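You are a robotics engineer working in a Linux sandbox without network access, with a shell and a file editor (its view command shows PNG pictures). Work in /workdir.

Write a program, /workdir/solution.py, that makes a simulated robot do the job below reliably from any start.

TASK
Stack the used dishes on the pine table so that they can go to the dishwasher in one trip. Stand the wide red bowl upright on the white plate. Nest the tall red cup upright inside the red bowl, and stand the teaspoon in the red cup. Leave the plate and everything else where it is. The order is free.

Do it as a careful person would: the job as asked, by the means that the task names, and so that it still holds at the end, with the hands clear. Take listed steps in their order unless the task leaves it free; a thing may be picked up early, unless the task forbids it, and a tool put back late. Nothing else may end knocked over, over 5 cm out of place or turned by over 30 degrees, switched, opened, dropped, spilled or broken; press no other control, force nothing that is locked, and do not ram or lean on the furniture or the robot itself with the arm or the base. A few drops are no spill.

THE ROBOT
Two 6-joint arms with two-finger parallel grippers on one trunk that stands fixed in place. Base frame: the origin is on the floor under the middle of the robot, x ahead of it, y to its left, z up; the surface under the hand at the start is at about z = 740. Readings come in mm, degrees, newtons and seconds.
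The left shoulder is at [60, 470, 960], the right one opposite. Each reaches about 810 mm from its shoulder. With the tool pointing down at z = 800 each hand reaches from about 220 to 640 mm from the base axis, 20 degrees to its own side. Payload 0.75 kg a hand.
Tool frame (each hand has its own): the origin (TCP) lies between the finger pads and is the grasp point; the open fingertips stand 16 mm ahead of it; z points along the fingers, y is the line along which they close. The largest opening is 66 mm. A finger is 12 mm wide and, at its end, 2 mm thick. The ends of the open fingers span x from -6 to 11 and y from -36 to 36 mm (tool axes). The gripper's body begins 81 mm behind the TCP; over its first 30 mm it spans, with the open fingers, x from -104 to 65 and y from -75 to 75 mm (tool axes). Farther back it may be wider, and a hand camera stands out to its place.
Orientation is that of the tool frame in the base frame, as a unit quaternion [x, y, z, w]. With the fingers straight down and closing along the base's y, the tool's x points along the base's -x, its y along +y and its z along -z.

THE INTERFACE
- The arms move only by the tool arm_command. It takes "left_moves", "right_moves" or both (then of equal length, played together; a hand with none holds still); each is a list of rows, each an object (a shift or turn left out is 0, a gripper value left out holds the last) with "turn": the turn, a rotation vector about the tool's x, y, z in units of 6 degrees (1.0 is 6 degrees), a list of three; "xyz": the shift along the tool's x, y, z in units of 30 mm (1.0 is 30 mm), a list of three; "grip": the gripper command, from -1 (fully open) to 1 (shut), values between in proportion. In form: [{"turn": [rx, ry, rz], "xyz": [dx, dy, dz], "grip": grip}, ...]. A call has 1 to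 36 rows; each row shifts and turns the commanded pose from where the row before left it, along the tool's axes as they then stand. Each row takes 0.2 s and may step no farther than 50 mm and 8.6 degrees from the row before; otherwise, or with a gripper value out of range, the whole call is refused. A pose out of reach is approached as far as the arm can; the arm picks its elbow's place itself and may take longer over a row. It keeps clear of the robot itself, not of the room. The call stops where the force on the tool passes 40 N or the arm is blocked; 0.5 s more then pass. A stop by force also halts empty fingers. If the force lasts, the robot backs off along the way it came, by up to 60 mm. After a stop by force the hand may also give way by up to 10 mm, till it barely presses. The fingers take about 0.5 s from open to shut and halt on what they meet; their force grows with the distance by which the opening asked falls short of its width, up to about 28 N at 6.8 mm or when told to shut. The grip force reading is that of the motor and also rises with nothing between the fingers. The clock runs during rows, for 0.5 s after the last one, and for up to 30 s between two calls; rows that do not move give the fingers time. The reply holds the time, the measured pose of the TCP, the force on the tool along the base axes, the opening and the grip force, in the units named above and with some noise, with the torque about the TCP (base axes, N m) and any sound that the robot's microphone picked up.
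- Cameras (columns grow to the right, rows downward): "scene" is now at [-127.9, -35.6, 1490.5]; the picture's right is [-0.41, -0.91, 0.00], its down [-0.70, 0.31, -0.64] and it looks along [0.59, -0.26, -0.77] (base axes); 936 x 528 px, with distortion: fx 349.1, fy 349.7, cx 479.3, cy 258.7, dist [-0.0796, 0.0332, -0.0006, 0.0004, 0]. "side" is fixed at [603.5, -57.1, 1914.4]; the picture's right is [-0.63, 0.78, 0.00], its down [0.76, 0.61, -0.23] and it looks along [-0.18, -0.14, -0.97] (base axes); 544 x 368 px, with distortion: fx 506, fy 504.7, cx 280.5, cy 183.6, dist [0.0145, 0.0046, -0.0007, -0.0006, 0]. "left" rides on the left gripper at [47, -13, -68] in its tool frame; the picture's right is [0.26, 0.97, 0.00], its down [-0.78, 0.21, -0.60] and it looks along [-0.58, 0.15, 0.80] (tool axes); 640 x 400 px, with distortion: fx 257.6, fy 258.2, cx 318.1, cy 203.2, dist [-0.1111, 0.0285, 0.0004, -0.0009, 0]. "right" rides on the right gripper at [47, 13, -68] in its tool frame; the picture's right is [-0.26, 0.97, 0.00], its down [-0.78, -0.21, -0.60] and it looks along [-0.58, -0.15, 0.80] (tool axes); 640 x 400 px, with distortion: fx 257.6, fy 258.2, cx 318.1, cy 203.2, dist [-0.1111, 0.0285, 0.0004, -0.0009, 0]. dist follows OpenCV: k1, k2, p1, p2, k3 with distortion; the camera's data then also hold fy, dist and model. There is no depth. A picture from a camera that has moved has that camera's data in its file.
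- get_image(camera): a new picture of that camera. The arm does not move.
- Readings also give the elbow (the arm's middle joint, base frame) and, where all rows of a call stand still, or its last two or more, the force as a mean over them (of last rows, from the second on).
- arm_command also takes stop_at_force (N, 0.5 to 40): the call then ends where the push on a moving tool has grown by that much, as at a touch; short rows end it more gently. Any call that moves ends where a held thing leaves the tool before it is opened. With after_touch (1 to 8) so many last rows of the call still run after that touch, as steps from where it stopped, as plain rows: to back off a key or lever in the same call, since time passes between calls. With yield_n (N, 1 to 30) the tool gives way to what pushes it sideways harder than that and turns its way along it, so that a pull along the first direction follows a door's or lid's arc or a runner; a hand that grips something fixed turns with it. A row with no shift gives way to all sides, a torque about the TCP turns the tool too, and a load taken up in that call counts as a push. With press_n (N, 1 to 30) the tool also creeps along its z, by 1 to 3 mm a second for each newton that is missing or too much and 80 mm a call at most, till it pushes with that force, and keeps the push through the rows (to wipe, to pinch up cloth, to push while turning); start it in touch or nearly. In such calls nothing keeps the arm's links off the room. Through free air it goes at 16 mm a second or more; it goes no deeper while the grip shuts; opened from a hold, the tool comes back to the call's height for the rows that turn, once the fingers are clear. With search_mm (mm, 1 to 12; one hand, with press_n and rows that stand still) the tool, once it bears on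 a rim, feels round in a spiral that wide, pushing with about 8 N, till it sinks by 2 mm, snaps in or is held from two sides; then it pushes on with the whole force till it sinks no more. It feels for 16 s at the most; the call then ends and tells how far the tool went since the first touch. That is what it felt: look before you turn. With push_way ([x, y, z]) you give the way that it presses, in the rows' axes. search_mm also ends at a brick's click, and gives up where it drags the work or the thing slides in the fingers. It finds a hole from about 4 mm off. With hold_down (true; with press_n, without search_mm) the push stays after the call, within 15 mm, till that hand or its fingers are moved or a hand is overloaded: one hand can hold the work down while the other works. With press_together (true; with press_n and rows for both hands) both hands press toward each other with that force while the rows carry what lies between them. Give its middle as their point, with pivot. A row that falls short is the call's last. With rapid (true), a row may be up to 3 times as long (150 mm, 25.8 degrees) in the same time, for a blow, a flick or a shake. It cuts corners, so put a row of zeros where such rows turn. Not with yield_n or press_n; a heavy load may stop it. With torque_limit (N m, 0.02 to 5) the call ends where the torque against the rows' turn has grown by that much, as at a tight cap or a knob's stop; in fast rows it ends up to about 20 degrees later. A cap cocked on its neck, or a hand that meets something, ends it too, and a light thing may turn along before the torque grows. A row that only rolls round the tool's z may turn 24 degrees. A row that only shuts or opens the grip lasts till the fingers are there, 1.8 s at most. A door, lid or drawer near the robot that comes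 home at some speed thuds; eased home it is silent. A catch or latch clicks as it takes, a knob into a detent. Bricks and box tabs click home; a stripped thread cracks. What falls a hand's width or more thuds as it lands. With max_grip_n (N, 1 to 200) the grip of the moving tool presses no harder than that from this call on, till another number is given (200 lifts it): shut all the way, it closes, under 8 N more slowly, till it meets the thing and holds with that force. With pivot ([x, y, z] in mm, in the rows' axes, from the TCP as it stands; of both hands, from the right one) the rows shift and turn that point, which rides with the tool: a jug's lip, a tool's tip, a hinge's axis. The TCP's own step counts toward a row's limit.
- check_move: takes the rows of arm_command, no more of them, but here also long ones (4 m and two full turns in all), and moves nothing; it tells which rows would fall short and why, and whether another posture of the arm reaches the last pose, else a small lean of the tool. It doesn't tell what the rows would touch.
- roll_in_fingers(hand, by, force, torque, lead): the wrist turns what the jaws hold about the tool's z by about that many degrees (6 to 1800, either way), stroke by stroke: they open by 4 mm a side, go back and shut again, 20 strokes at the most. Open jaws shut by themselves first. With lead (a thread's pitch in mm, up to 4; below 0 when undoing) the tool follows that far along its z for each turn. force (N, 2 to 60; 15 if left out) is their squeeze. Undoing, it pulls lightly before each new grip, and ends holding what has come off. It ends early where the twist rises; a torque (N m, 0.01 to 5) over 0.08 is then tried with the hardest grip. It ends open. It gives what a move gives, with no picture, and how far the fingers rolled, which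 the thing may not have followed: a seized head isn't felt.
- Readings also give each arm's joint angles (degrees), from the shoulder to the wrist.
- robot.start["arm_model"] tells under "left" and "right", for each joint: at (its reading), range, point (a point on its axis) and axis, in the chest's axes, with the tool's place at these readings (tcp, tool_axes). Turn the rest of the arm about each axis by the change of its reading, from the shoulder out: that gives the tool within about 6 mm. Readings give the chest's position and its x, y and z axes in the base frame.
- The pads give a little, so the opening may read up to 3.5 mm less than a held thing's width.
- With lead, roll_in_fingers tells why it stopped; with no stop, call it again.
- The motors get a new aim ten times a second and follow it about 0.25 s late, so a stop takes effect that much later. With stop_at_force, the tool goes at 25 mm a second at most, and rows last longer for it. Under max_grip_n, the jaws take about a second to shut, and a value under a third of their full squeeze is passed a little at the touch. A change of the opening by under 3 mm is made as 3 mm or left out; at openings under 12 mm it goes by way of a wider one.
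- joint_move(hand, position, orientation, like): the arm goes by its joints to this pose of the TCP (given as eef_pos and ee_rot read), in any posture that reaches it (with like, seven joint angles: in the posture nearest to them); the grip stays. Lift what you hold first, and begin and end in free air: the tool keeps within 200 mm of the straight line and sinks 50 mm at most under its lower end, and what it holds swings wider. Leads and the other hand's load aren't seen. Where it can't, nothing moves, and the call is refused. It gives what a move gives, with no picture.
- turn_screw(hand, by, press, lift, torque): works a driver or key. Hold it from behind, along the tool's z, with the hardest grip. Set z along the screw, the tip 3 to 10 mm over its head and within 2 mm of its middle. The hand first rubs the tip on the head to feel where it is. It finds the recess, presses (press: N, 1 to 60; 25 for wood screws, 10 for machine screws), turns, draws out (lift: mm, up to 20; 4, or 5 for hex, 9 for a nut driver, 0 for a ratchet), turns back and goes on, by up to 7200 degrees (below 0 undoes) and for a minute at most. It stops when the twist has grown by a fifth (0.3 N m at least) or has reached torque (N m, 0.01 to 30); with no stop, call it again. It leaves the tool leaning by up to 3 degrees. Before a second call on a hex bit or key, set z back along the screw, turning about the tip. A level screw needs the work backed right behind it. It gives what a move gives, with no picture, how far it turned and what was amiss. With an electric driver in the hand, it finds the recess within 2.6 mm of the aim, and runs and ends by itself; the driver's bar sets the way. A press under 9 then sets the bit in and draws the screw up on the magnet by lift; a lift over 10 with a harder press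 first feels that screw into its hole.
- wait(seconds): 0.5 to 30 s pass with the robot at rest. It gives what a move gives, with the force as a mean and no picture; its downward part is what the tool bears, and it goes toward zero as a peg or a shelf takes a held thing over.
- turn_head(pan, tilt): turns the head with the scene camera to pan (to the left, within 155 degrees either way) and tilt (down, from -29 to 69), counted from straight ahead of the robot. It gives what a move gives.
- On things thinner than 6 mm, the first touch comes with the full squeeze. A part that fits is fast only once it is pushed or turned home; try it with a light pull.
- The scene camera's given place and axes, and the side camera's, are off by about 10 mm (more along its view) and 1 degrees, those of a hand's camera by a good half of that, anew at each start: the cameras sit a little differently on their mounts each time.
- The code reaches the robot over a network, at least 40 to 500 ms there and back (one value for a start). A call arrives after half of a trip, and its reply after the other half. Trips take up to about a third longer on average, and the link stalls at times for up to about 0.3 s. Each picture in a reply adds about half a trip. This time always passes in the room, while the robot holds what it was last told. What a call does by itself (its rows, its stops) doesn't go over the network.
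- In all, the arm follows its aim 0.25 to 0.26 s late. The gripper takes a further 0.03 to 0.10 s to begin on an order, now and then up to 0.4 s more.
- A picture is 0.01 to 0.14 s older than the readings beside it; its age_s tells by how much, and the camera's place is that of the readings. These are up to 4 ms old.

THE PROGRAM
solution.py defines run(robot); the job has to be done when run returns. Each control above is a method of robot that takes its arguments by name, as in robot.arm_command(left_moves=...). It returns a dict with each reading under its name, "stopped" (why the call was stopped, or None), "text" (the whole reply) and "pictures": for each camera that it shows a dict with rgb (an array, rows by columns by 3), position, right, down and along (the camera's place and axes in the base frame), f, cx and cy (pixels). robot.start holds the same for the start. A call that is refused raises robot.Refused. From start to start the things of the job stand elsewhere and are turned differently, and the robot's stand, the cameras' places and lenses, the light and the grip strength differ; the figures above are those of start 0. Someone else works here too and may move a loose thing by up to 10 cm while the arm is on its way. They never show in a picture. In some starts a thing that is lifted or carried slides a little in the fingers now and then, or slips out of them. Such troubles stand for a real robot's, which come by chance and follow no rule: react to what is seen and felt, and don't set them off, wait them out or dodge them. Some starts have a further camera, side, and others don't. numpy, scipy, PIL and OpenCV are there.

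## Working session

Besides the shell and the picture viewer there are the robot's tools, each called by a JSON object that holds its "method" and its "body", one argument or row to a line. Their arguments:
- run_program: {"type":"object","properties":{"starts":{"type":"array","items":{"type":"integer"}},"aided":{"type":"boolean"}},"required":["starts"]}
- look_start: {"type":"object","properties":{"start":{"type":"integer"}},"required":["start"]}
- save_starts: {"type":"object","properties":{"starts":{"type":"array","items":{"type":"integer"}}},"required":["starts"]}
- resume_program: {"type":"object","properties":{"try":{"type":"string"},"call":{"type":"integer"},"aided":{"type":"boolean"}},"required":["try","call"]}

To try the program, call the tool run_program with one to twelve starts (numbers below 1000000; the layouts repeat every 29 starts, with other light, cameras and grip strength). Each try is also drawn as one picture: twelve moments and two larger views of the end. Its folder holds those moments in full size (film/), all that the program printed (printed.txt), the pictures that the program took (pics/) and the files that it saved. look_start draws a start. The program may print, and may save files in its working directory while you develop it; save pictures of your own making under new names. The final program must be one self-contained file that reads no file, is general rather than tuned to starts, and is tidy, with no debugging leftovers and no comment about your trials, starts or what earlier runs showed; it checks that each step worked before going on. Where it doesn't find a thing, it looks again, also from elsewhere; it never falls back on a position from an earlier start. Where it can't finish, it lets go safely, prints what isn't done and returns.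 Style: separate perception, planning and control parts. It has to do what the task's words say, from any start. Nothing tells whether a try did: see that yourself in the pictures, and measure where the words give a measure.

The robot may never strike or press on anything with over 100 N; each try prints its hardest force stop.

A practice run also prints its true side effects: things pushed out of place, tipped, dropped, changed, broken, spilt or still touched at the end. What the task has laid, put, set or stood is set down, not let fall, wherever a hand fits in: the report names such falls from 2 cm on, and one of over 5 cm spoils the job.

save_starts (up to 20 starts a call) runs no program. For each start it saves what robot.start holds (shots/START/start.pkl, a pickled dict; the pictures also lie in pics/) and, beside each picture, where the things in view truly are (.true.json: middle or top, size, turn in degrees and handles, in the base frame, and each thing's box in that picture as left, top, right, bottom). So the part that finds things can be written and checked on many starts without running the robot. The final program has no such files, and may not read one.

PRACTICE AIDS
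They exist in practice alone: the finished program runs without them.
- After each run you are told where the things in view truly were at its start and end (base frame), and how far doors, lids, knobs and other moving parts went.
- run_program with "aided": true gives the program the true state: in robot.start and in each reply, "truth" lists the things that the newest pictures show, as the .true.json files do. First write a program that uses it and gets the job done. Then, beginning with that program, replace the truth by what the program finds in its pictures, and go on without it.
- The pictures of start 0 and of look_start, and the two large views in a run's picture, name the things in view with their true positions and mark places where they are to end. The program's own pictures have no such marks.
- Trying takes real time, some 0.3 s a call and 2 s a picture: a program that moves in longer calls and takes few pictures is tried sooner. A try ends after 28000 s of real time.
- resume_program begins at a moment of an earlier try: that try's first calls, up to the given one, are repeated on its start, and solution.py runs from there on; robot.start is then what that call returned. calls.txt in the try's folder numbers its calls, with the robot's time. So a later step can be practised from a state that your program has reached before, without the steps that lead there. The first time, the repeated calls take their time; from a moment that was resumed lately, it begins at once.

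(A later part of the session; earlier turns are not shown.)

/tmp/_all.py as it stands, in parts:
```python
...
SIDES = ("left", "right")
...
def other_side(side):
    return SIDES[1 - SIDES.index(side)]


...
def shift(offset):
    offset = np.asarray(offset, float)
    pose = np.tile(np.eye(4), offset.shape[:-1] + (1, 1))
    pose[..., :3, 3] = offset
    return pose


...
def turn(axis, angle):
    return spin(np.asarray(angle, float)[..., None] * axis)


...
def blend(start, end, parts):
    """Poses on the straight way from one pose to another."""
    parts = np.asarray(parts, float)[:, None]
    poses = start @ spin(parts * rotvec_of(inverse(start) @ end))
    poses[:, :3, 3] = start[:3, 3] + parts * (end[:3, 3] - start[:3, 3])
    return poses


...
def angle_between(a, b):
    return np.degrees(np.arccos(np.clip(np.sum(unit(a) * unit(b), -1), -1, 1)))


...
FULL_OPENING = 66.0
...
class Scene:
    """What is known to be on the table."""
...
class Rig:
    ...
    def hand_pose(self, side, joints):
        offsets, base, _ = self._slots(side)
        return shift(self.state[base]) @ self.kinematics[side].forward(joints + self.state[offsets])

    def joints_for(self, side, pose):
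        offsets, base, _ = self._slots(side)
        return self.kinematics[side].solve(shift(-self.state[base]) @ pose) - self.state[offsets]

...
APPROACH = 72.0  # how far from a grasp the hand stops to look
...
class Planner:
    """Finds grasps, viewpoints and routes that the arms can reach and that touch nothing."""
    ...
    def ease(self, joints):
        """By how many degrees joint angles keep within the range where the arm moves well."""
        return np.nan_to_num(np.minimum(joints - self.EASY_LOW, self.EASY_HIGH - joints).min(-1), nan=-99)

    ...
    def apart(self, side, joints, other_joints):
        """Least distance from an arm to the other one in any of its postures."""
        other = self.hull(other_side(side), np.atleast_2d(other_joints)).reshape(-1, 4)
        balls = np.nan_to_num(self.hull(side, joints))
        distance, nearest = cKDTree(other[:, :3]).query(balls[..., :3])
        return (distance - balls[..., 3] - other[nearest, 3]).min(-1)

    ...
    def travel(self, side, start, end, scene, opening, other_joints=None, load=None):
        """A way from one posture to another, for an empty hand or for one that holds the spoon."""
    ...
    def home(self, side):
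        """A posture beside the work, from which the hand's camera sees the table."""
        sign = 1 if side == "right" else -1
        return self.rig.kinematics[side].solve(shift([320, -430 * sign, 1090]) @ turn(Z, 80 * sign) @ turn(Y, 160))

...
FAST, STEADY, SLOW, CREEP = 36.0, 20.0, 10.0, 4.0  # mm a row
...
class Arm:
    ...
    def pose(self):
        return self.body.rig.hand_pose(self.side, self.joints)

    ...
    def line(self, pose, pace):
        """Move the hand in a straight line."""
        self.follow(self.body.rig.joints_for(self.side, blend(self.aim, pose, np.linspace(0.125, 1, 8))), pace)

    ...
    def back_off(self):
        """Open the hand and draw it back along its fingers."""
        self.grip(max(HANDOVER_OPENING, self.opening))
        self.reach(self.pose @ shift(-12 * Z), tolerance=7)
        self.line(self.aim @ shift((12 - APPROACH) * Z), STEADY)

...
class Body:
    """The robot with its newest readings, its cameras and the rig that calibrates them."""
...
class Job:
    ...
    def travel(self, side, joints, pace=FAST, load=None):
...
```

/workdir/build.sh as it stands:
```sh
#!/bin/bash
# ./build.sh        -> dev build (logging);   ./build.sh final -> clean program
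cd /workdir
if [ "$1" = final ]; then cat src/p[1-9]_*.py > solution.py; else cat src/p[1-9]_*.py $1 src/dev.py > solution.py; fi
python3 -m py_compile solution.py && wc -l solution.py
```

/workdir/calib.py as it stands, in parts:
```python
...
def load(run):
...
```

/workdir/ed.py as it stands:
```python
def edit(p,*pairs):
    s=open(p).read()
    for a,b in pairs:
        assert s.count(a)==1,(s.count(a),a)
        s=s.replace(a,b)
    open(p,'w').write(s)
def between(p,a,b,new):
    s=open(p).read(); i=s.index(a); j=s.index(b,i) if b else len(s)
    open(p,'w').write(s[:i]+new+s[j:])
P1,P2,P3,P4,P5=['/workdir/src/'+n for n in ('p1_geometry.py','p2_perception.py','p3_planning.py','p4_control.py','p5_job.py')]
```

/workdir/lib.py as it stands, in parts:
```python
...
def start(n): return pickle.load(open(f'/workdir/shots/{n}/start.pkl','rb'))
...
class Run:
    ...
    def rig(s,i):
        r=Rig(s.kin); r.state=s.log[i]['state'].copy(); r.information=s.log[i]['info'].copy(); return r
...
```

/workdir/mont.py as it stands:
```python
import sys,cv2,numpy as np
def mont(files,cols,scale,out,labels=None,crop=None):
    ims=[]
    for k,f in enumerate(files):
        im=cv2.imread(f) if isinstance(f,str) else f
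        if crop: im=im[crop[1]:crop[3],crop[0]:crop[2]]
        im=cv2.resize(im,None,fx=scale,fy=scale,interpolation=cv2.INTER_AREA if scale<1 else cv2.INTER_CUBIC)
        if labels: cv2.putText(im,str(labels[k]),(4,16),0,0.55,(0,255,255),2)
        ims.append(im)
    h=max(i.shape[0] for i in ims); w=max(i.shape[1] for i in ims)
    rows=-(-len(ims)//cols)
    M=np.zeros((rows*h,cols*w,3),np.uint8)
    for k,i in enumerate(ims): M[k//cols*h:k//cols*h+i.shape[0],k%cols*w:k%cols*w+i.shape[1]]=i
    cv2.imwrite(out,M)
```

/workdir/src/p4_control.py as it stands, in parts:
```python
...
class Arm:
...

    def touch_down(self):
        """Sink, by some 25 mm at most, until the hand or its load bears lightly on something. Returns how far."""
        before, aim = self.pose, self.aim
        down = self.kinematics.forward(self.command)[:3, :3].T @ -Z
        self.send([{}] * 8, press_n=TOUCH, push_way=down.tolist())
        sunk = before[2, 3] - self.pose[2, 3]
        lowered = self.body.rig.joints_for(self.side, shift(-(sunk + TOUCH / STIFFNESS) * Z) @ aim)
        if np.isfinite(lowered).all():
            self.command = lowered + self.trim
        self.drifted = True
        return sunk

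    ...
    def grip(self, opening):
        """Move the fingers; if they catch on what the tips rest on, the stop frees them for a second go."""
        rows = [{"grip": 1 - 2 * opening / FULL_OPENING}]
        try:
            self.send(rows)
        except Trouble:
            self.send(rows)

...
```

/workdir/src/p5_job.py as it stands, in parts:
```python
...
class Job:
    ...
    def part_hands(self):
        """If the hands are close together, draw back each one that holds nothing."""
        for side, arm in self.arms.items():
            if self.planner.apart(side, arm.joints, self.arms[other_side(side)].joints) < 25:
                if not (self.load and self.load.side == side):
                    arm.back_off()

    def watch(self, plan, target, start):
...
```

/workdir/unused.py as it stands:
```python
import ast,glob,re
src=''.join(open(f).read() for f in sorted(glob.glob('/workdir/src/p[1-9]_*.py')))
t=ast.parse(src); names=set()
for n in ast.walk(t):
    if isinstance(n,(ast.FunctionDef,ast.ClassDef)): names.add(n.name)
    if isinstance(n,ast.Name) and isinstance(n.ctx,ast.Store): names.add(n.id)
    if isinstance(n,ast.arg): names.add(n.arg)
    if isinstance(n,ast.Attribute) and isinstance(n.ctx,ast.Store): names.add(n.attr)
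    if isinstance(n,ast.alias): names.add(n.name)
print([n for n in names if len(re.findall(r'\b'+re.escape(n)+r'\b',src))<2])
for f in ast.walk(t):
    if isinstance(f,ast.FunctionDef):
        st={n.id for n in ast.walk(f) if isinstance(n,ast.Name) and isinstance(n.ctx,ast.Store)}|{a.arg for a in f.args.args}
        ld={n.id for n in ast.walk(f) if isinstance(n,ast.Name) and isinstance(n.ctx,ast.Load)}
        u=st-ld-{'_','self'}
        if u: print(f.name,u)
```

```bash
cd /workdir; cat > t80.py <<'EOF'
from lib import *
import types
rows=[]
for d in sorted(os.listdir('shots'),key=int):
    s=start(d)
    b=Body(types.SimpleNamespace(start=s)); p=Planner(b.rig)
    L,R=b.arms['left'],b.arms['right']
    ap=p.apart('left',L.joints,R.joints)
    print(d,int(d)%29,'L',L.pose[:3,3],'R',R.pose[:3,3],'apart %.0f'%ap,'ease %.0f %.0f'%(p.ease(L.joints),p.ease(R.joints)),L.opening,R.opening, 'zaxis',L.pose[:3,2],R.pose[:3,2])
EOF
python3 t80.py
```

```text
0 0 L [ 396.   470.2 1069.3] R [ 421.1 -399.8 1073.1] apart 700 ease 28 27 65.9 65.9 zaxis [-0. -0. -1.] [-0. -0. -1.]
1 1 L [ 389.2  312.  1072.5] R [ 283.7  -60.  1070.8] apart 221 ease 27 17 66.0 66.0 zaxis [-0.  0. -1.] [-0. -0. -1.]
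2 2 L [ 282.3   67.2 1071.6] R [ 270.5 -228.5 1142.6] apart 138 ease 18 14 66.0 66.0 zaxis [-0.  0. -1.] [-0. -0. -1.]
3 3 L [ 333.3  710.6 1059.3] R [ 264.5 -119.7 1073.3] apart 510 ease 28 24 66.0 66.0 zaxis [-0. -0. -1.] [-0. -0. -1.]
4 4 L [ 275.3   91.9 1072.3] R [ 304.1 -181.4 1072.9] apart 104 ease 22 26 66.0 66.0 zaxis [-0.  0. -1.] [-0. -0. -1.]
5 5 L [ 284.1   61.3 1071.2] R [ 365.2 -269.5 1073.2] apart 174 ease 18 27 65.9 65.9 zaxis [-0.  0. -1.] [-0. -0. -1.]
6 6 L [ 278.9   79.9 1071.8] R [ 259.3 -129.6 1106. ] apart 46 ease 20 18 66.0 66.0 zaxis [-0.  0. -1.] [-0. -0. -1.]
7 7 L [ 378.9  646.5 1056. ] R [ 273.6 -225.  1166.3] apart 611 ease 28 9 66.0 66.0 zaxis [-0. -0. -1.] [-0. -0. -1.]
8 8 L [ 325.2  720.3 1058.8] R [ 258.9 -131.2 1102.6] apart 523 ease 28 19 65.9 65.9 zaxis [-0. -0. -1.] [-0. -0. -1.]
9 9 L [ 289.6   17.2 1069.8] R [ 385.1 -385.3 1073.6] apart 247 ease -6 28 66.0 66.0 zaxis [-0.  0. -1.] [-0. -0. -1.]
10 10 L [ 284.5   53.6 1071.5] R [ 363.5 -309.3 1073.2] apart 204 ease 16 27 66.0 66.0 zaxis [-0.  0. -1.] [-0. -0. -1.]
11 11 L [ 326.4  719.1 1062.9] R [ 317.  -159.  1095.7] apart 567 ease 27 20 65.9 65.9 zaxis [-0. -0. -1.] [-0. -0. -1.]
12 12 L [ 300.4  470.  1151.4] R [ 288.3 -303.5 1154.2] apart 603 ease 12 12 65.9 65.9 zaxis [-0. -0. -1.] [-0. -0. -1.]
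13 13 L [ 278.6   80.3 1072.7] R [ 280.5 -216.2 1152.9] apart 142 ease 20 12 65.9 65.9 zaxis [-0.  0. -1.] [-0. -0. -1.]
14 14 L [ 308.2  174.8 1117.3] R [ 277.6  -85.3 1072. ] apart 99 ease 16 21 66.0 66.0 zaxis [-0.  0. -1.] [-0. -0. -1.]
15 15 L [ 389.1  625.2 1056.3] R [ 417.6 -420.1 1094. ] apart 834 ease 28 23 66.0 66.0 zaxis [-0. -0. -1.] [-0.  0. -1.]
16 16 L [ 347.6  232.4 1073. ] R [ 278.3  -80.9 1071.9] apart 154 ease 26 20 65.9 65.9 zaxis [-0.  0. -1.] [-0. -0. -1.]
17 17 L [ 358.3  678.7 1055.1] R [ 312.5 -166.7 1073.1] apart 566 ease 28 25 66.0 66.0 zaxis [-0. -0. -1.] [-0. -0. -1.]
18 18 L [ 300.2  469.7 1156.2] R [ 285.4 -306.4 1160.8] apart 606 ease 11 11 66.1 66.1 zaxis [-0.  0. -1.] [-0. -0. -1.]
19 19 L [ 362.6  672.5 1058.9] R [ 301.9 -183.9 1119.7] apart 581 ease 28 17 66.0 66.0 zaxis [-0. -0. -1.] [-0. -0. -1.]
20 20 L [ 313.7  165.6 1072.8] R [ 280.9  -70.9 1071.6] apart 69 ease 25 19 65.9 65.9 zaxis [-0.  0. -1.] [-0. -0. -1.]
21 21 L [ 317.3  157.2 1072.5] R [ 272.5  -98.5 1103.5] apart 94 ease 24 16 66.1 66.1 zaxis [-0.  0. -1.] [-0. -0. -1.]
22 22 L [ 282.1   70.1 1072.9] R [ 285.9 -208.9 1119.4] apart 114 ease 19 18 65.9 65.9 zaxis [-0.  0. -1.] [-0. -0. -1.]
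23 23 L [ 327.8  717.  1063.5] R [ 314.4 -162.2 1072.5] apart 567 ease 27 25 66.1 66.1 zaxis [-0. -0. -1.] [-0. -0. -1.]
24 24 L [ 379.   645.9 1056.2] R [ 277.5 -220.6 1133.9] apart 606 ease 28 16 66.0 66.0 zaxis [-0. -0. -1.] [-0. -0. -1.]
25 25 L [ 272.5  100.3 1072.7] R [ 268.9 -108.5 1072.2] apart 37 ease 22 23 66.1 66.1 zaxis [-0.  0. -1.] [-0. -0. -1.]
26 26 L [ 287.8   38.7 1070. ] R [ 338.9 -246.3 1073.8] apart 121 ease 9 27 66.0 66.0 zaxis [-0.  0. -1.] [-0. -0. -1.]
27 27 L [ 397.1  469.8 1136.6] R [ 353.6 -387.7 1142. ] apart 688 ease 15 15 66.0 66.0 zaxis [-0.  0. -1.] [-0. -0. -1.]
28 28 L [ 277.9  762.1 1059.7] R [ 281.1  -71.4 1071.2] apart 476 ease 27 19 66.0 66.0 zaxis [-0. -0. -1.] [-0. -0. -1.]
29 0 L [ 396.1  470.2 1069.5] R [ 430.1 -381.8 1073.8] apart 683 ease 28 26 65.9 65.9 zaxis [-0. -0. -1.] [-0. -0. -1.]
30 1 L [ 280.1  760.6 1059.2] R [ 277.   -84.6 1071.7] apart 487 ease 28 21 66.0 66.0 zaxis [-0. -0. -1.] [-0. -0. -1.]
31 2 L [ 285.2   53.9 1071.5] R [ 335.7 -249.6 1073.2] apart 139 ease 16 27 65.9 65.9 zaxis [-0.  0. -1.] [-0. -0. -1.]
32 3 L [ 268.4  110.1 1072.6] R [ 271.1 -103.3 1072.1] apart 41 ease 24 23 66.0 66.0 zaxis [-0.  0. -1.] [-0. -0. -1.]
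33 4 L [ 277.    86.5 1071.8] R [ 300.3 -188.8 1137.4] apart 119 ease 21 14 65.9 65.9 zaxis [-0.  0. -1.] [-0. -0. -1.]
34 5 L [ 289.7   17.5 1071.1] R [ 322.  -267.5 1128. ] apart 126 ease -6 17 66.0 66.0 zaxis [-0.  0. -1.] [-0. -0. -1.]
35 6 L [ 279.    81.5 1072.1] R [ 348.4 -232.1 1072.6] apart 154 ease 20 26 66.1 66.1 zaxis [-0.  0. -1.] [-0. -0. -1.]
36 7 L [ 378.9  646.5 1054.8] R [ 290.2 -203.6 1150.6] apart 594 ease 28 12 66.0 66.0 zaxis [-0. -0. -1.] [-0. -0. -1.]
37 8 L [ 310.3  171.6 1098.6] R [ 276.4  -88.9 1071.9] apart 95 ease 20 21 65.9 65.9 zaxis [-0.  0. -1.] [-0. -0. -1.]
38 9 L [ 396.6  469.6 1097.3] R [ 373.4 -353.5 1101.8] apart 653 ease 23 22 66.0 66.0 zaxis [-0.  0. -1.] [-0. -0. -1.]
39 10 L [ 282.7   64.1 1071.8] R [ 397.2 -341.1 1072.8] apart 256 ease 18 27 66.0 66.0 zaxis [-0.  0. -1.] [-0. -0. -1.]
2012 11 L [ 274.9   93.2 1105.9] R [ 274.5  -93.6 1071.8] apart 23 ease 14 22 66.1 66.1 zaxis [-0.  0. -1.] [-0. -0. -1.]
2018 17 L [ 285.7   50.  1071.1] R [ 261.9 -124.6 1072.9] apart 8 ease 14 25 66.0 66.0 zaxis [-0.  0. -1.] [-0. -0. -1.]
2500 6 L [ 278.8   82.  1071.4] R [ 310.8 -170.2 1073.3] apart 84 ease 21 25 66.0 66.0 zaxis [-0.  0. -1.] [-0. -0. -1.]
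2501 7 L [ 282.2   65.7 1102.7] R [ 349.4 -311.6 1073.4] apart 216 ease 11 28 66.0 66.0 zaxis [-0.  0. -1.] [-0. -0. -1.]
2502 8 L [ 325.4  720.1 1058.3] R [ 276.7  -88.6 1071.8] apart 485 ease 28 21 65.9 65.9 zaxis [-0. -0. -1.] [-0. -0. -1.]
2503 9 L [ 396.1  469.8 1036.8] R [ 273.  -317.  1189.5] apart 644 ease 35 5 66.0 66.0 zaxis [-0.  0. -1.] [-0. -0. -1.]
2504 10 L [ 282.3   66.7 1071.6] R [ 343.5 -279.9 1073.4] apart 183 ease 18 28 66.0 66.0 zaxis [-0.  0. -1.] [-0. -0. -1.]
2505 11 L [ 263.1  123.8 1125.3] R [ 313.8 -164.9 1072.7] apart 132 ease 14 25 66.0 66.0 zaxis [-0.  0. -1.] [-0. -0. -1.]
2506 12 L [ 289.7   20.4 1071.8] R [ 359.7 -288.2 1105. ] apart 152 ease -3 21 66.0 66.0 zaxis [-0.  0. -1.] [-0. -0. -1.]
2507 13 L [ 282.    65.9 1071.7] R [ 327.8 -260.2 1094.4] apart 161 ease 18 23 66.0 66.0 zaxis [-0.  0. -1.] [-0. -0. -1.]
2508 14 L [ 310.9  170.6 1117.6] R [ 274.3  -94.3 1072.7] apart 105 ease 16 22 66.0 66.0 zaxis [-0.  0. -1.] [-0. -0. -1.]
2509 15 L [ 285.6   50.5 1070.1] R [ 412.8 -305.9 1073.4] apart 217 ease 14 25 66.0 66.0 zaxis [-0.  0. -1.] [-0. -0. -1.]
2510 16 L [ 339.8  243.6 1095.9] R [ 272.5 -100.5 1071.7] apart 184 ease 22 23 66.0 66.0 zaxis [-0.  0. -1.] [-0. -0. -1.]
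2511 17 L [ 358.3  678.4 1054.7] R [ 289.6 -204.5 1150.8] apart 600 ease 29 12 66.1 66.1 zaxis [-0. -0. -1.] [-0. -0. -1.]
2512 18 L [ 300.4  469.5 1145.4] R [ 344.3 -468.3 1150. ] apart 769 ease 14 13 65.9 65.9 zaxis [-0.  0. -1.] [-0.  0. -1.]
2513 19 L [ 363.3  672.6 1058.7] R [ 344.6 -237.5 1095. ] apart 644 ease 28 22 66.1 66.1 zaxis [-0. -0. -1.] [-0. -0. -1.]
2514 20 L [ 265.3  117.  1072.1] R [ 272.6  -98.6 1072.6] apart 44 ease 24 22 66.1 66.1 zaxis [-0.  0. -1.] [-0. -0. -1.]
2515 21 L [ 266.9  112.1 1071.9] R [ 270.4 -103.3 1071.8] apart 44 ease 24 23 66.0 66.0 zaxis [-0.  0. -1.] [-0. -0. -1.]
2516 22 L [ 287.6   36.4 1071.6] R [ 320.2 -269.3 1112.7] apart 141 ease 7 20 66.0 66.0 zaxis [-0.  0. -1.] [-0. -0. -1.]
2517 23 L [ 328.4  717.7 1098.2] R [ 264.6 -118.5 1072.5] apart 510 ease 20 24 66.0 66.0 zaxis [-0. -0. -1.] [-0. -0. -1.]
2518 24 L [ 284.7   57.4 1103.8] R [ 310.1 -281.  1156. ] apart 175 ease 6 12 66.0 66.0 zaxis [-0.  0. -1.] [-0. -0. -1.]
2519 25 L [ 336.9  706.9 1058.8] R [ 268.  -109.7 1073.1] apart 501 ease 28 23 65.9 65.9 zaxis [-0. -0. -1.] [-0. -0. -1.]
```

```bash
cd /workdir; cat > e80.py <<'EOF'
from ed import *
edit(P4,('''        rows = [{"grip": 1 - 2 * opening / FULL_OPENING}]
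''','''        rows = [{"grip": float(np.clip(1 - 2 * opening / FULL_OPENING, -1, 1))}]
'''),
('''    def touch_down(self):
''','''    def step_aside(self):
        """Move the hand a little way out to its own side."""
        self.line(shift(APPROACH * np.sign(self.kinematics.shoulder[1]) * Y) @ self.aim, STEADY)

    def touch_down(self):
'''))
edit(P5,('''        """If the hands are close together, draw back each one that holds nothing."""
        for side, arm in self.arms.items():
            if self.planner.apart(side, arm.joints, self.arms[other_side(side)].joints) < 25:
                if not (self.load and self.load.side == side):
                    arm.back_off()
''','''        """If the hands are close together, side by side or tip to tip, draw away each one that holds nothing."""
        for side, arm in self.arms.items():
            if self.load and self.load.side == side:
                continue
            other = self.arms[other_side(side)]
            gap = self.planner.apart(side, arm.joints, other.joints)
            if gap < 45 and angle_between(arm.pose[:3, 2], other.pose[:3, 2]) < 20:
                arm.step_aside()
            elif gap < 25:
                arm.back_off()
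'''))
EOF
python3 e80.py
cat > t81.py <<'EOF'
from lib import *
import types
s=start(2018)
b=Body(types.SimpleNamespace(start=s)); p=Planner(b.rig); rig=b.rig
print(rig.kinematics['left'].shoulder, rig.kinematics['right'].shoulder)
rng=np.random.default_rng(1)
bad=0;n=0;mins=[]
down=turn(Y,180)
while n<400:
    yl,yr=rng.uniform(0,260),-rng.uniform(0,260)
    def P(y):
        r=rng.uniform(287,295) if abs(y)<130 or rng.random()<.3 else rng.uniform(290,420)
        return shift([np.sqrt(max(r*r-y*y,240**2)),y,1072+rng.choice([0,0,rng.uniform(-30,110)])])@down
    q={'left':rig.joints_for('left',P(yl)),'right':rig.joints_for('right',P(yr))}
    if not all(np.isfinite(v).all() for v in q.values()): continue
    a0=p.apart('left',q['left'],q['right'])
    if a0<-25 or a0>120 or min(p.ease(v) for v in q.values())<-12: continue
    n+=1; ok=True; q0=dict(q); least=999
    for side in SIDES:
        gap=p.apart(side,q[side],q[other_side(side)])
        if gap<45:
            T=rig.hand_pose(side,q[side]); way=rig.joints_for(side,blend(T,shift(APPROACH*(1 if side=='left' else -1)*Y)@T,np.linspace(.125,1,8)))
            if not np.isfinite(way).all(): ok=False; print('unreach')
            aps=p.apart(side,way,q[other_side(side)])
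            if aps.min()<gap-1: print('closer',gap,aps)
            q[side]=way[-1]
    for side in sorted(SIDES,key=lambda s:rig.hand_pose(s,q[s])[2,3]):
        path=p.travel(side,q[side],p.home(side),Scene(),66,q[other_side(side)])
        if path is None: ok=False; break
        least=min(least,p.apart(side,path,q[other_side(side)]).min()); q[side]=path[-1]
    mins.append(least)
    if not ok:
        bad+=1; print('BAD',a0,[rig.hand_pose(k,v)[:3,3] for k,v in q0.items()],[p.ease(v) for v in q0.values()])
print(n,bad,np.percentile(mins,[0,1,10,50]))
EOF
time python3 t81.py
```

```text
[ 60.  469.9 960.2] [  60.  -470.1  960.2]
400 0 [45.3 46.3 54.4 84.4]
real	0m14.333s
user	0m13.488s
sys	0m1.031s
```

```bash
cd /workdir; ./build.sh final; awk 'length>120' solution.py; python3 unused.py; rm -rf src_bak_055; cp -r src src_bak_055; cp solution.py final_055.py
```

```text
2248 solution.py
['numpy', 'run']
```

{"method": "run_program", "body": {
  "starts": [2012,2018,2514,2515]
}}

```text
start 2012: the program ran to its end; ended at 232 s after 179 calls; force stops 0; side effects: none; picture: runs/057_start2012/film.png
truly, at the start (base frame, mm): red bowl middle [593.0, 54.0, 785.0], turned -41.0 degrees; side plate middle [287.0, 3.0, 750.0], turned -133.0 degrees; red cup middle [498.0, -161.0, 813.0], turned 52.0 degrees; teaspoon middle [377.0, 226.0, 747.0], turned -179.0 degrees
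truly, at the end (base frame, mm): red bowl middle [288.0, 1.0, 791.0], turned -79.0 degrees; side plate middle [287.0, 3.0, 750.0], turned -133.0 degrees; red cup middle [289.0, 2.0, 840.0], turned 51.0 degrees; teaspoon middle [288.0, 20.0, 838.0], turned -73.0 degrees
Done: the bowl is on the plate, the cup in the bowl and the spoon in the cup.

start 2018: the program ran to its end; ended at 231 s after 177 calls; force stops 0; side effects: none; picture: runs/057_start2018/film.png
truly, at the start (base frame, mm): red bowl middle [548.0, 65.0, 785.0], turned -91.0 degrees; side plate middle [324.0, -196.0, 750.0], turned -99.0 degrees; red cup middle [611.0, -190.0, 813.0], turned 166.0 degrees; teaspoon middle [312.0, 53.0, 747.0], turned -135.0 degrees
truly, at the end (base frame, mm): red bowl middle [326.0, -201.0, 791.0], turned -88.0 degrees; side plate middle [324.0, -196.0, 750.0], turned -99.0 degrees; red cup middle [325.0, -202.0, 840.0], turned 166.0 degrees; teaspoon middle [327.0, -218.0, 839.0], turned 67.0 degrees
Done: the bowl is on the plate, the cup in the bowl and the spoon in the cup.

start 2514: the program ran to its end; ended at 238 s after 189 calls; force stops 0; side effects: none; picture: runs/057_start2514/film.png
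truly, at the start (base frame, mm): red bowl middle [571.0, 42.0, 785.0], turned -9.0 degrees; side plate middle [370.0, 48.0, 750.0], turned 180.0 degrees; red cup middle [497.0, -130.0, 813.0], turned -37.0 degrees; teaspoon middle [294.0, 286.0, 747.0], turned 110.0 degrees
truly, at the end (base frame, mm): red bowl middle [370.0, 47.0, 791.0], turned -21.0 degrees; side plate middle [370.0, 48.0, 750.0], turned 180.0 degrees; red cup middle [370.0, 47.0, 840.0], turned -39.0 degrees; teaspoon middle [379.0, 36.0, 839.0], turned 126.0 degrees
Trying again: the bowl is not in sight
Done: the bowl is on the plate, the cup in the bowl and the spoon in the cup.

start 2515: the program ran to its end; ended at 240 s after 178 calls; force stops 0; side effects: none; picture: runs/057_start2515/film.png
truly, at the start (base frame, mm): red bowl middle [511.0, 194.0, 785.0], turned 97.0 degrees; side plate middle [308.0, -82.0, 750.0], turned 92.0 degrees; red cup middle [530.0, -212.0, 813.0], turned -180.0 degrees; teaspoon middle [372.0, 199.0, 747.0], turned 109.0 degrees
truly, at the end (base frame, mm): red bowl middle [310.0, -86.0, 791.0], turned 99.0 degrees; side plate middle [308.0, -82.0, 750.0], turned 92.0 degrees; red cup middle [309.0, -86.0, 840.0], turned -174.0 degrees; teaspoon middle [318.0, -97.0, 839.0], turned 151.0 degrees
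Done: the bowl is on the plate, the cup in the bowl and the spoon in the cup.
```

View /workdir/runs/057_start2012/film.png

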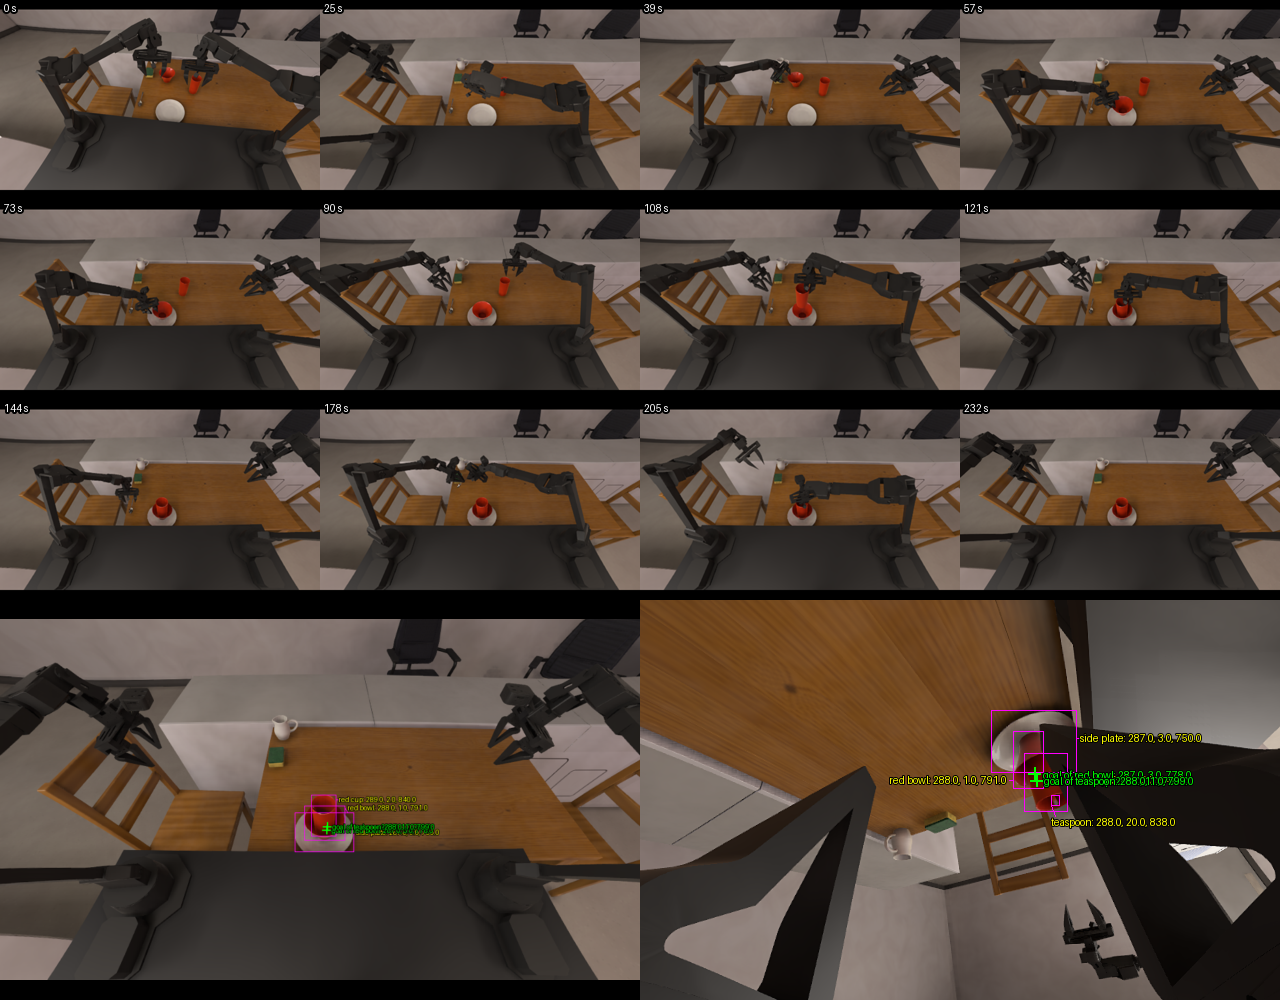

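{"method": "run_program", "body": {
  "starts": [3000,3001,3002,3003,3004,3005,3006,3007,3008,3009,3010,3011]
}}

```text
start 3000: the program ran to its end; ended at 408 s after 281 calls; force stops 0; side effects: none; picture: runs/058_start3000/film.png
truly, at the start (base frame, mm): red bowl middle [663.0, -194.0, 785.0], turned -97.0 degrees; side plate middle [473.0, 6.0, 750.0], turned 85.0 degrees; red cup middle [354.0, -186.0, 813.0], turned -115.0 degrees; teaspoon middle [588.0, 218.0, 747.0], turned -54.0 degrees
truly, at the end (base frame, mm): red bowl middle [471.0, 13.0, 791.0], turned -92.0 degrees; side plate middle [473.0, 6.0, 750.0], turned 85.0 degrees; red cup middle [472.0, 13.0, 840.0], turned -116.0 degrees; teaspoon middle [485.0, 5.0, 839.0], turned 112.0 degrees
Trying again: the right arm has no free way
Done: the bowl is on the plate, the cup in the bowl and the spoon in the cup.

start 3001: the program ran to its end; ended at 266 s after 184 calls; force stops 0; side effects: none; picture: runs/058_start3001/film.png
truly, at the start (base frame, mm): red bowl middle [651.0, 154.0, 785.0], turned 88.0 degrees; side plate middle [321.0, 52.0, 750.0], turned 170.0 degrees; red cup middle [577.0, -198.0, 813.0], turned 86.0 degrees; teaspoon middle [391.0, 343.0, 747.0], turned -81.0 degrees
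truly, at the end (base frame, mm): red bowl middle [323.0, 52.0, 791.0], turned 50.0 degrees; side plate middle [321.0, 52.0, 750.0], turned 170.0 degrees; red cup middle [323.0, 52.0, 840.0], turned 92.0 degrees; teaspoon middle [336.0, 46.0, 839.0], turned 126.0 degrees
Done: the bowl is on the plate, the cup in the bowl and the spoon in the cup.

start 3002: the program ran to its end; ended at 266 s after 175 calls; force stops 0; side effects: none; picture: runs/058_start3002/film.png
truly, at the start (base frame, mm): red bowl middle [620.0, -105.0, 785.0], turned 158.0 degrees; side plate middle [335.0, -316.0, 750.0], turned -176.0 degrees; red cup middle [652.0, -294.0, 813.0], turned 133.0 degrees; teaspoon middle [477.0, 43.0, 747.0], turned 148.0 degrees
truly, at the end (base frame, mm): red bowl middle [339.0, -316.0, 791.0], turned -134.0 degrees; side plate middle [335.0, -316.0, 750.0], turned -176.0 degrees; red cup middle [338.0, -315.0, 840.0], turned 132.0 degrees; teaspoon middle [322.0, -309.0, 838.0], turned -26.0 degrees
Done: the bowl is on the plate, the cup in the bowl and the spoon in the cup.

start 3003: the program ran to its end; ended at 251 s after 195 calls; force stops 0; side effects: none; picture: runs/058_start3003/film.png
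truly, at the start (base frame, mm): red bowl middle [566.0, 231.0, 785.0], turned -179.0 degrees; side plate middle [390.0, 18.0, 750.0], turned -92.0 degrees; red cup middle [587.0, -166.0, 813.0], turned 78.0 degrees; teaspoon middle [424.0, 257.0, 747.0], turned -79.0 degrees
truly, at the end (base frame, mm): red bowl middle [395.0, 10.0, 791.0], turned 167.0 degrees; side plate middle [390.0, 18.0, 750.0], turned -92.0 degrees; red cup middle [395.0, 9.0, 839.0], turned 93.0 degrees; teaspoon middle [387.0, 6.0, 838.0], turned 59.0 degrees
Done: the bowl is on the plate, the cup in the bowl and the spoon in the cup.

start 3004: the program ran to its end; ended at 227 s after 180 calls; force stops 0; side effects: none; picture: runs/058_start3004/film.png
truly, at the start (base frame, mm): red bowl middle [548.0, 65.0, 785.0], turned -91.0 degrees; side plate middle [324.0, -196.0, 750.0], turned -99.0 degrees; red cup middle [611.0, -190.0, 813.0], turned 166.0 degrees; teaspoon middle [312.0, 53.0, 747.0], turned -135.0 degrees
truly, at the end (base frame, mm): red bowl middle [326.0, -203.0, 791.0], turned -93.0 degrees; side plate middle [324.0, -196.0, 750.0], turned -99.0 degrees; red cup middle [326.0, -203.0, 839.0], turned 169.0 degrees; teaspoon middle [336.0, -211.0, 839.0], turned 146.0 degrees
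Done: the bowl is on the plate, the cup in the bowl and the spoon in the cup.

start 3005: the program ran to its end; ended at 250 s after 173 calls; force stops 0; side effects: none; picture: runs/058_start3005/film.png
truly, at the start (base frame, mm): red bowl middle [580.0, -147.0, 785.0], turned 132.0 degrees; side plate middle [321.0, -305.0, 750.0], turned 94.0 degrees; red cup middle [501.0, -423.0, 813.0], turned -155.0 degrees; teaspoon middle [363.0, 46.0, 747.0], turned 42.0 degrees
truly, at the end (base frame, mm): red bowl middle [322.0, -304.0, 791.0], turned 81.0 degrees; side plate middle [321.0, -305.0, 750.0], turned 94.0 degrees; red cup middle [323.0, -304.0, 840.0], turned -153.0 degrees; teaspoon middle [339.0, -302.0, 839.0], turned -127.0 degrees
Done: the bowl is on the plate, the cup in the bowl and the spoon in the cup.

start 3006: the program ran to its end; ended at 282 s after 175 calls; force stops 0; side effects: none; picture: runs/058_start3006/film.png
truly, at the start (base frame, mm): red bowl middle [582.0, 22.0, 785.0], turned -4.0 degrees; side plate middle [326.0, -108.0, 750.0], turned -103.0 degrees; red cup middle [509.0, -256.0, 813.0], turned 84.0 degrees; teaspoon middle [305.0, 106.0, 747.0], turned 33.0 degrees
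truly, at the end (base frame, mm): red bowl middle [328.0, -111.0, 791.0], turned -7.0 degrees; side plate middle [326.0, -108.0, 750.0], turned -103.0 degrees; red cup middle [328.0, -112.0, 839.0], turned 97.0 degrees; teaspoon middle [336.0, -121.0, 839.0], turned 159.0 degrees
Done: the bowl is on the plate, the cup in the bowl and the spoon in the cup.

start 3007: the program ran to its end; ended at 241 s after 199 calls; force stops 0; side effects: none; picture: runs/058_start3007/film.png
truly, at the start (base frame, mm): red bowl middle [571.0, 42.0, 785.0], turned -9.0 degrees; side plate middle [370.0, 48.0, 750.0], turned 180.0 degrees; red cup middle [497.0, -130.0, 813.0], turned -37.0 degrees; teaspoon middle [294.0, 286.0, 747.0], turned 110.0 degrees
truly, at the end (base frame, mm): red bowl middle [371.0, 47.0, 791.0], turned -7.0 degrees; side plate middle [370.0, 48.0, 750.0], turned 180.0 degrees; red cup middle [372.0, 47.0, 840.0], turned -35.0 degrees; teaspoon middle [383.0, 39.0, 839.0], turned 127.0 degrees
Trying again: the bowl is not in sight
Done: the bowl is on the plate, the cup in the bowl and the spoon in the cup.

start 3008: the program ran to its end; ended at 252 s after 174 calls; force stops 0; side effects: none; picture: runs/058_start3008/film.png
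truly, at the start (base frame, mm): red bowl middle [511.0, 194.0, 785.0], turned 97.0 degrees; side plate middle [308.0, -82.0, 750.0], turned 92.0 degrees; red cup middle [530.0, -212.0, 813.0], turned -180.0 degrees; teaspoon middle [372.0, 199.0, 747.0], turned 109.0 degrees
truly, at the end (base frame, mm): red bowl middle [311.0, -86.0, 791.0], turned 102.0 degrees; side plate middle [308.0, -82.0, 750.0], turned 92.0 degrees; red cup middle [311.0, -86.0, 840.0], turned -172.0 degrees; teaspoon middle [318.0, -86.0, 840.0], turned -114.0 degrees
Done: the bowl is on the plate, the cup in the bowl and the spoon in the cup.

start 3009: the program ran to its end; ended at 228 s after 179 calls; force stops 0; side effects: none; picture: runs/058_start3009/film.png
truly, at the start (base frame, mm): red bowl middle [618.0, -104.0, 785.0], turned -46.0 degrees; side plate middle [333.0, -64.0, 750.0], turned -99.0 degrees; red cup middle [611.0, -294.0, 813.0], turned -34.0 degrees; teaspoon middle [337.0, 155.0, 747.0], turned 123.0 degrees
truly, at the end (base frame, mm): red bowl middle [334.0, -63.0, 791.0], turned 24.0 degrees; side plate middle [333.0, -64.0, 750.0], turned -99.0 degrees; red cup middle [335.0, -64.0, 840.0], turned -34.0 degrees; teaspoon middle [334.0, -79.0, 839.0], turned 36.0 degrees
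Done: the bowl is on the plate, the cup in the bowl and the spoon in the cup.

start 3010: the program ran to its end; ended at 232 s after 177 calls; force stops 0; side effects: none; picture: runs/058_start3010/film.png
truly, at the start (base frame, mm): red bowl middle [682.0, 143.0, 785.0], turned 12.0 degrees; side plate middle [328.0, 15.0, 750.0], turned -80.0 degrees; red cup middle [526.0, -266.0, 813.0], turned 61.0 degrees; teaspoon middle [385.0, 245.0, 747.0], turned -103.0 degrees
truly, at the end (base frame, mm): red bowl middle [331.0, 10.0, 791.0], turned -6.0 degrees; side plate middle [328.0, 15.0, 750.0], turned -80.0 degrees; red cup middle [330.0, 10.0, 840.0], turned 67.0 degrees; teaspoon middle [315.0, 19.0, 839.0], turned -7.0 degrees
Done: the bowl is on the plate, the cup in the bowl and the spoon in the cup.

start 3011: the program ran to its end; ended at 233 s after 189 calls; force stops 0; side effects: none; picture: runs/058_start3011/film.png
truly, at the start (base frame, mm): red bowl middle [573.0, -15.0, 785.0], turned -145.0 degrees; side plate middle [330.0, -209.0, 750.0], turned 14.0 degrees; red cup middle [531.0, -254.0, 813.0], turned -170.0 degrees; teaspoon middle [349.0, 47.0, 747.0], turned -88.0 degrees
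truly, at the end (base frame, mm): red bowl middle [327.0, -210.0, 791.0], turned 137.0 degrees; side plate middle [330.0, -209.0, 750.0], turned 14.0 degrees; red cup middle [326.0, -210.0, 840.0], turned -174.0 degrees; teaspoon middle [318.0, -220.0, 839.0], turned 54.0 degrees
Trying again: the bowl has moved
Done: the bowl is on the plate, the cup in the bowl and the spoon in the cup.
```

View /workdir/runs/058_start3000/film.png

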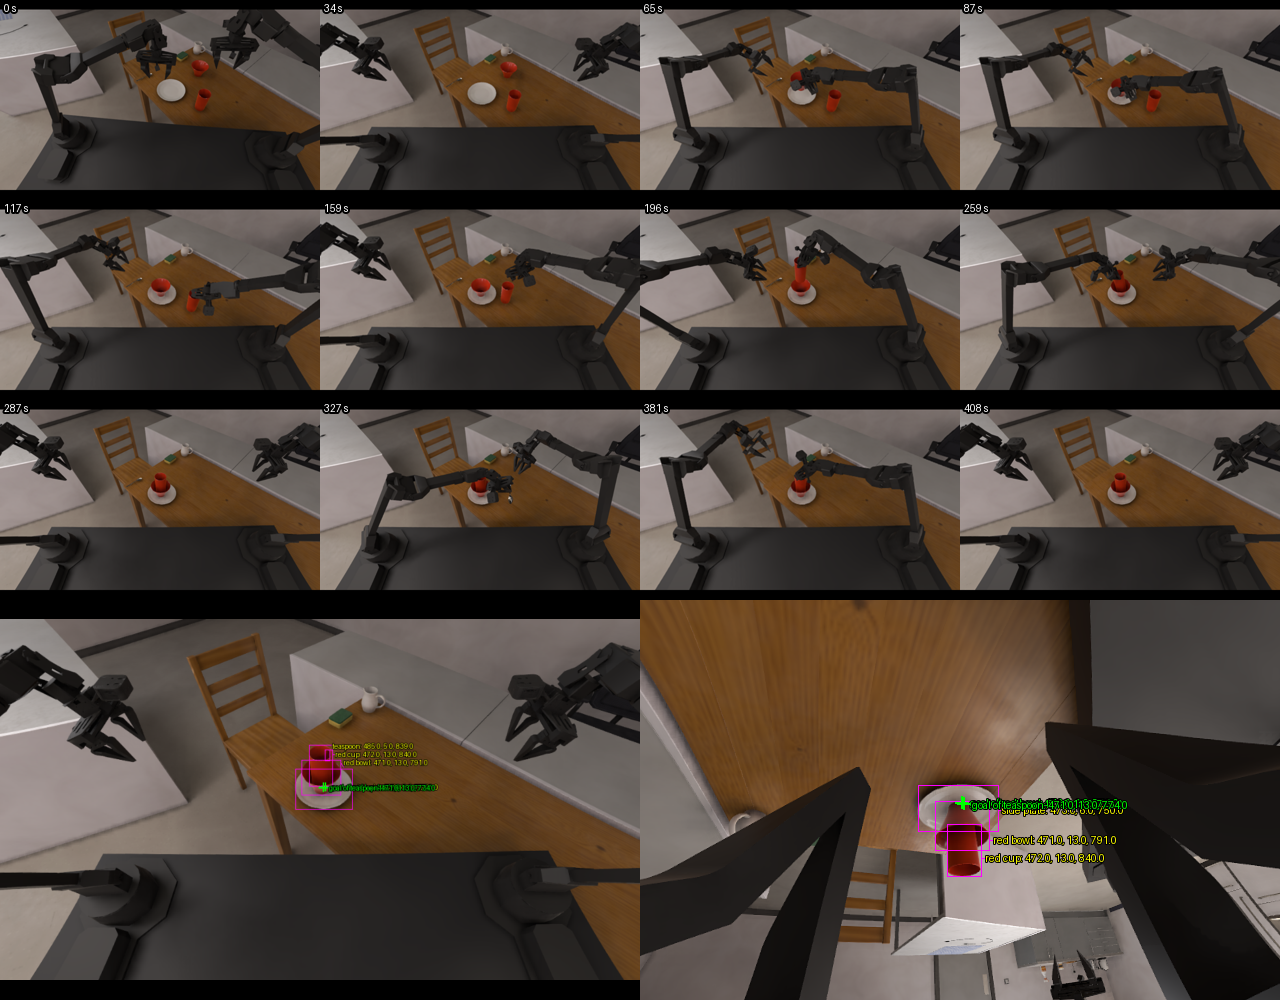

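```bash
cd /workdir; ls runs/058_start3000 runs/058_start3000/film; cut -c1-150 runs/058_start3000/calls.txt | awk 'NR>100' | head -200
```

```text
runs/058_start3000:
calls.txt
film
film.png
pics
printed.txt
solution.py

runs/058_start3000/film:
00_0s.png
01_34s.png
02_65s.png
03_87s.png
04_117s.png
05_159s.png
06_196s.png
07_259s.png
08_287s.png
09_327s.png
10_381s.png
11_408s.png
101 143.5 s get_image
102 144.0 s get_image
103 144.5 s get_image
104 146.7 s arm_command
105 147.7 s arm_command
106 150.1 s arm_command
107 150.4 s get_image
108 151.0 s get_image
109 151.4 s get_image
110 153.1 s arm_command
111 154.4 s arm_command
112 155.4 s arm_command
113 156.4 s arm_command
114 158.7 s arm_command
115 163.2 s arm_command
116 164.3 s joint_move
117 165.5 s arm_command
118 165.8 s get_image
119 166.3 s get_image
120 166.8 s get_image
121 170.8 s arm_command
122 177.1 s arm_command
123 177.4 s get_image
124 177.9 s get_image
125 179.4 s arm_command
126 180.5 s arm_command
127 182.9 s arm_command
128 184.0 s arm_command
129 184.3 s get_image
130 184.8 s get_image
131 186.3 s arm_command
132 187.8 s arm_command
133 189.0 s arm_command
134 190.0 s arm_command
135 190.3 s get_image
136 190.9 s get_image
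137 191.4 s get_image
138 195.7 s arm_command
139 196.0 s get_image
140 196.5 s get_image
141 197.0 s get_image
142 198.9 s arm_command
143 200.1 s arm_command
144 201.1 s arm_command
145 203.8 s arm_command
146 205.0 s arm_command
147 206.0 s arm_command
148 207.1 s arm_command
149 208.1 s arm_command
150 208.4 s get_image
151 208.9 s get_image
152 209.4 s get_image
153 211.2 s arm_command
154 212.5 s arm_command
155 213.7 s arm_command
156 214.8 s arm_command
157 215.8 s arm_command
158 216.1 s get_image
159 216.6 s get_image
160 217.1 s get_image
161 218.7 s arm_command
162 219.8 s arm_command
163 221.0 s arm_command
164 222.2 s arm_command
165 224.2 s arm_command
166 230.4 s arm_command
167 231.6 s arm_command
168 234.1 s arm_command
169 234.4 s get_image
170 234.8 s get_image
171 235.3 s get_image
172 239.3 s arm_command
173 245.8 s arm_command
174 246.1 s get_image
175 246.6 s get_image
176 248.1 s arm_command
177 249.1 s arm_command
178 251.6 s arm_command
179 252.8 s arm_command
180 253.2 s get_image
181 253.6 s get_image
182 255.2 s arm_command
183 256.6 s arm_command
184 257.8 s arm_command
185 259.0 s arm_command
186 259.3 s get_image
187 259.8 s get_image
188 260.3 s get_image
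189 263.5 s arm_command
190 264.9 s arm_command
191 265.9 s arm_command
192 267.0 s arm_command
193 267.3 s get_image
194 267.8 s get_image
195 268.3 s get_image
196 269.8 s arm_command
197 271.4 s arm_command
198 272.4 s arm_command
199 273.5 s arm_command
200 275.7 s arm_command
201 277.0 s arm_command
202 283.1 s arm_command
203 284.3 s arm_command
204 286.9 s arm_command
205 287.3 s get_image
206 287.8 s get_image
207 288.2 s get_image
208 295.3 s arm_command
209 295.6 s get_image
210 297.1 s arm_command
211 298.7 s arm_command
212 299.9 s arm_command
213 301.0 s arm_command
214 301.3 s get_image
215 302.7 s arm_command
216 303.8 s arm_command
217 304.8 s arm_command
218 307.2 s arm_command
219 308.4 s arm_command
220 309.7 s arm_command
221 311.5 s arm_command
222 320.1 s arm_command
223 322.1 s arm_command
224 323.4 s arm_command
225 326.9 s arm_command
226 327.2 s get_image
227 327.6 s get_image
228 328.1 s get_image
229 330.6 s arm_command
230 331.8 s arm_command
231 333.0 s arm_command
232 334.1 s arm_command
233 335.4 s arm_command
234 336.6 s arm_command
235 337.8 s arm_command
236 339.0 s arm_command
237 340.5 s arm_command
238 341.8 s arm_command
239 343.3 s arm_command
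240 343.6 s get_image
241 344.1 s get_image
242 344.6 s get_image
243 349.4 s arm_command
244 350.4 s joint_move
245 356.1 s arm_command
246 356.4 s get_image
247 356.9 s get_image
248 357.4 s get_image
249 359.6 s arm_command
250 360.6 s arm_command
251 360.9 s get_image
252 361.5 s get_image
253 361.9 s get_image
254 364.0 s arm_command
255 365.0 s arm_command
256 366.2 s arm_command
257 367.3 s arm_command
258 368.3 s arm_command
259 371.9 s arm_command
260 373.3 s arm_command
261 374.4 s arm_command
262 376.4 s arm_command
263 377.4 s arm_command
264 378.6 s arm_command
265 379.7 s arm_command
266 380.9 s arm_command
267 381.9 s arm_command
268 382.9 s arm_command
269 384.8 s arm_command
270 385.8 s arm_command
271 390.1 s arm_command
272 391.5 s arm_command
273 394.6 s arm_command
274 395.8 s arm_command
275 396.1 s get_image
276 396.6 s get_image
277 397.1 s get_image
278 402.4 s arm_command
279 402.7 s get_image
280 403.2 s get_image
281 407.8 s arm_command
```

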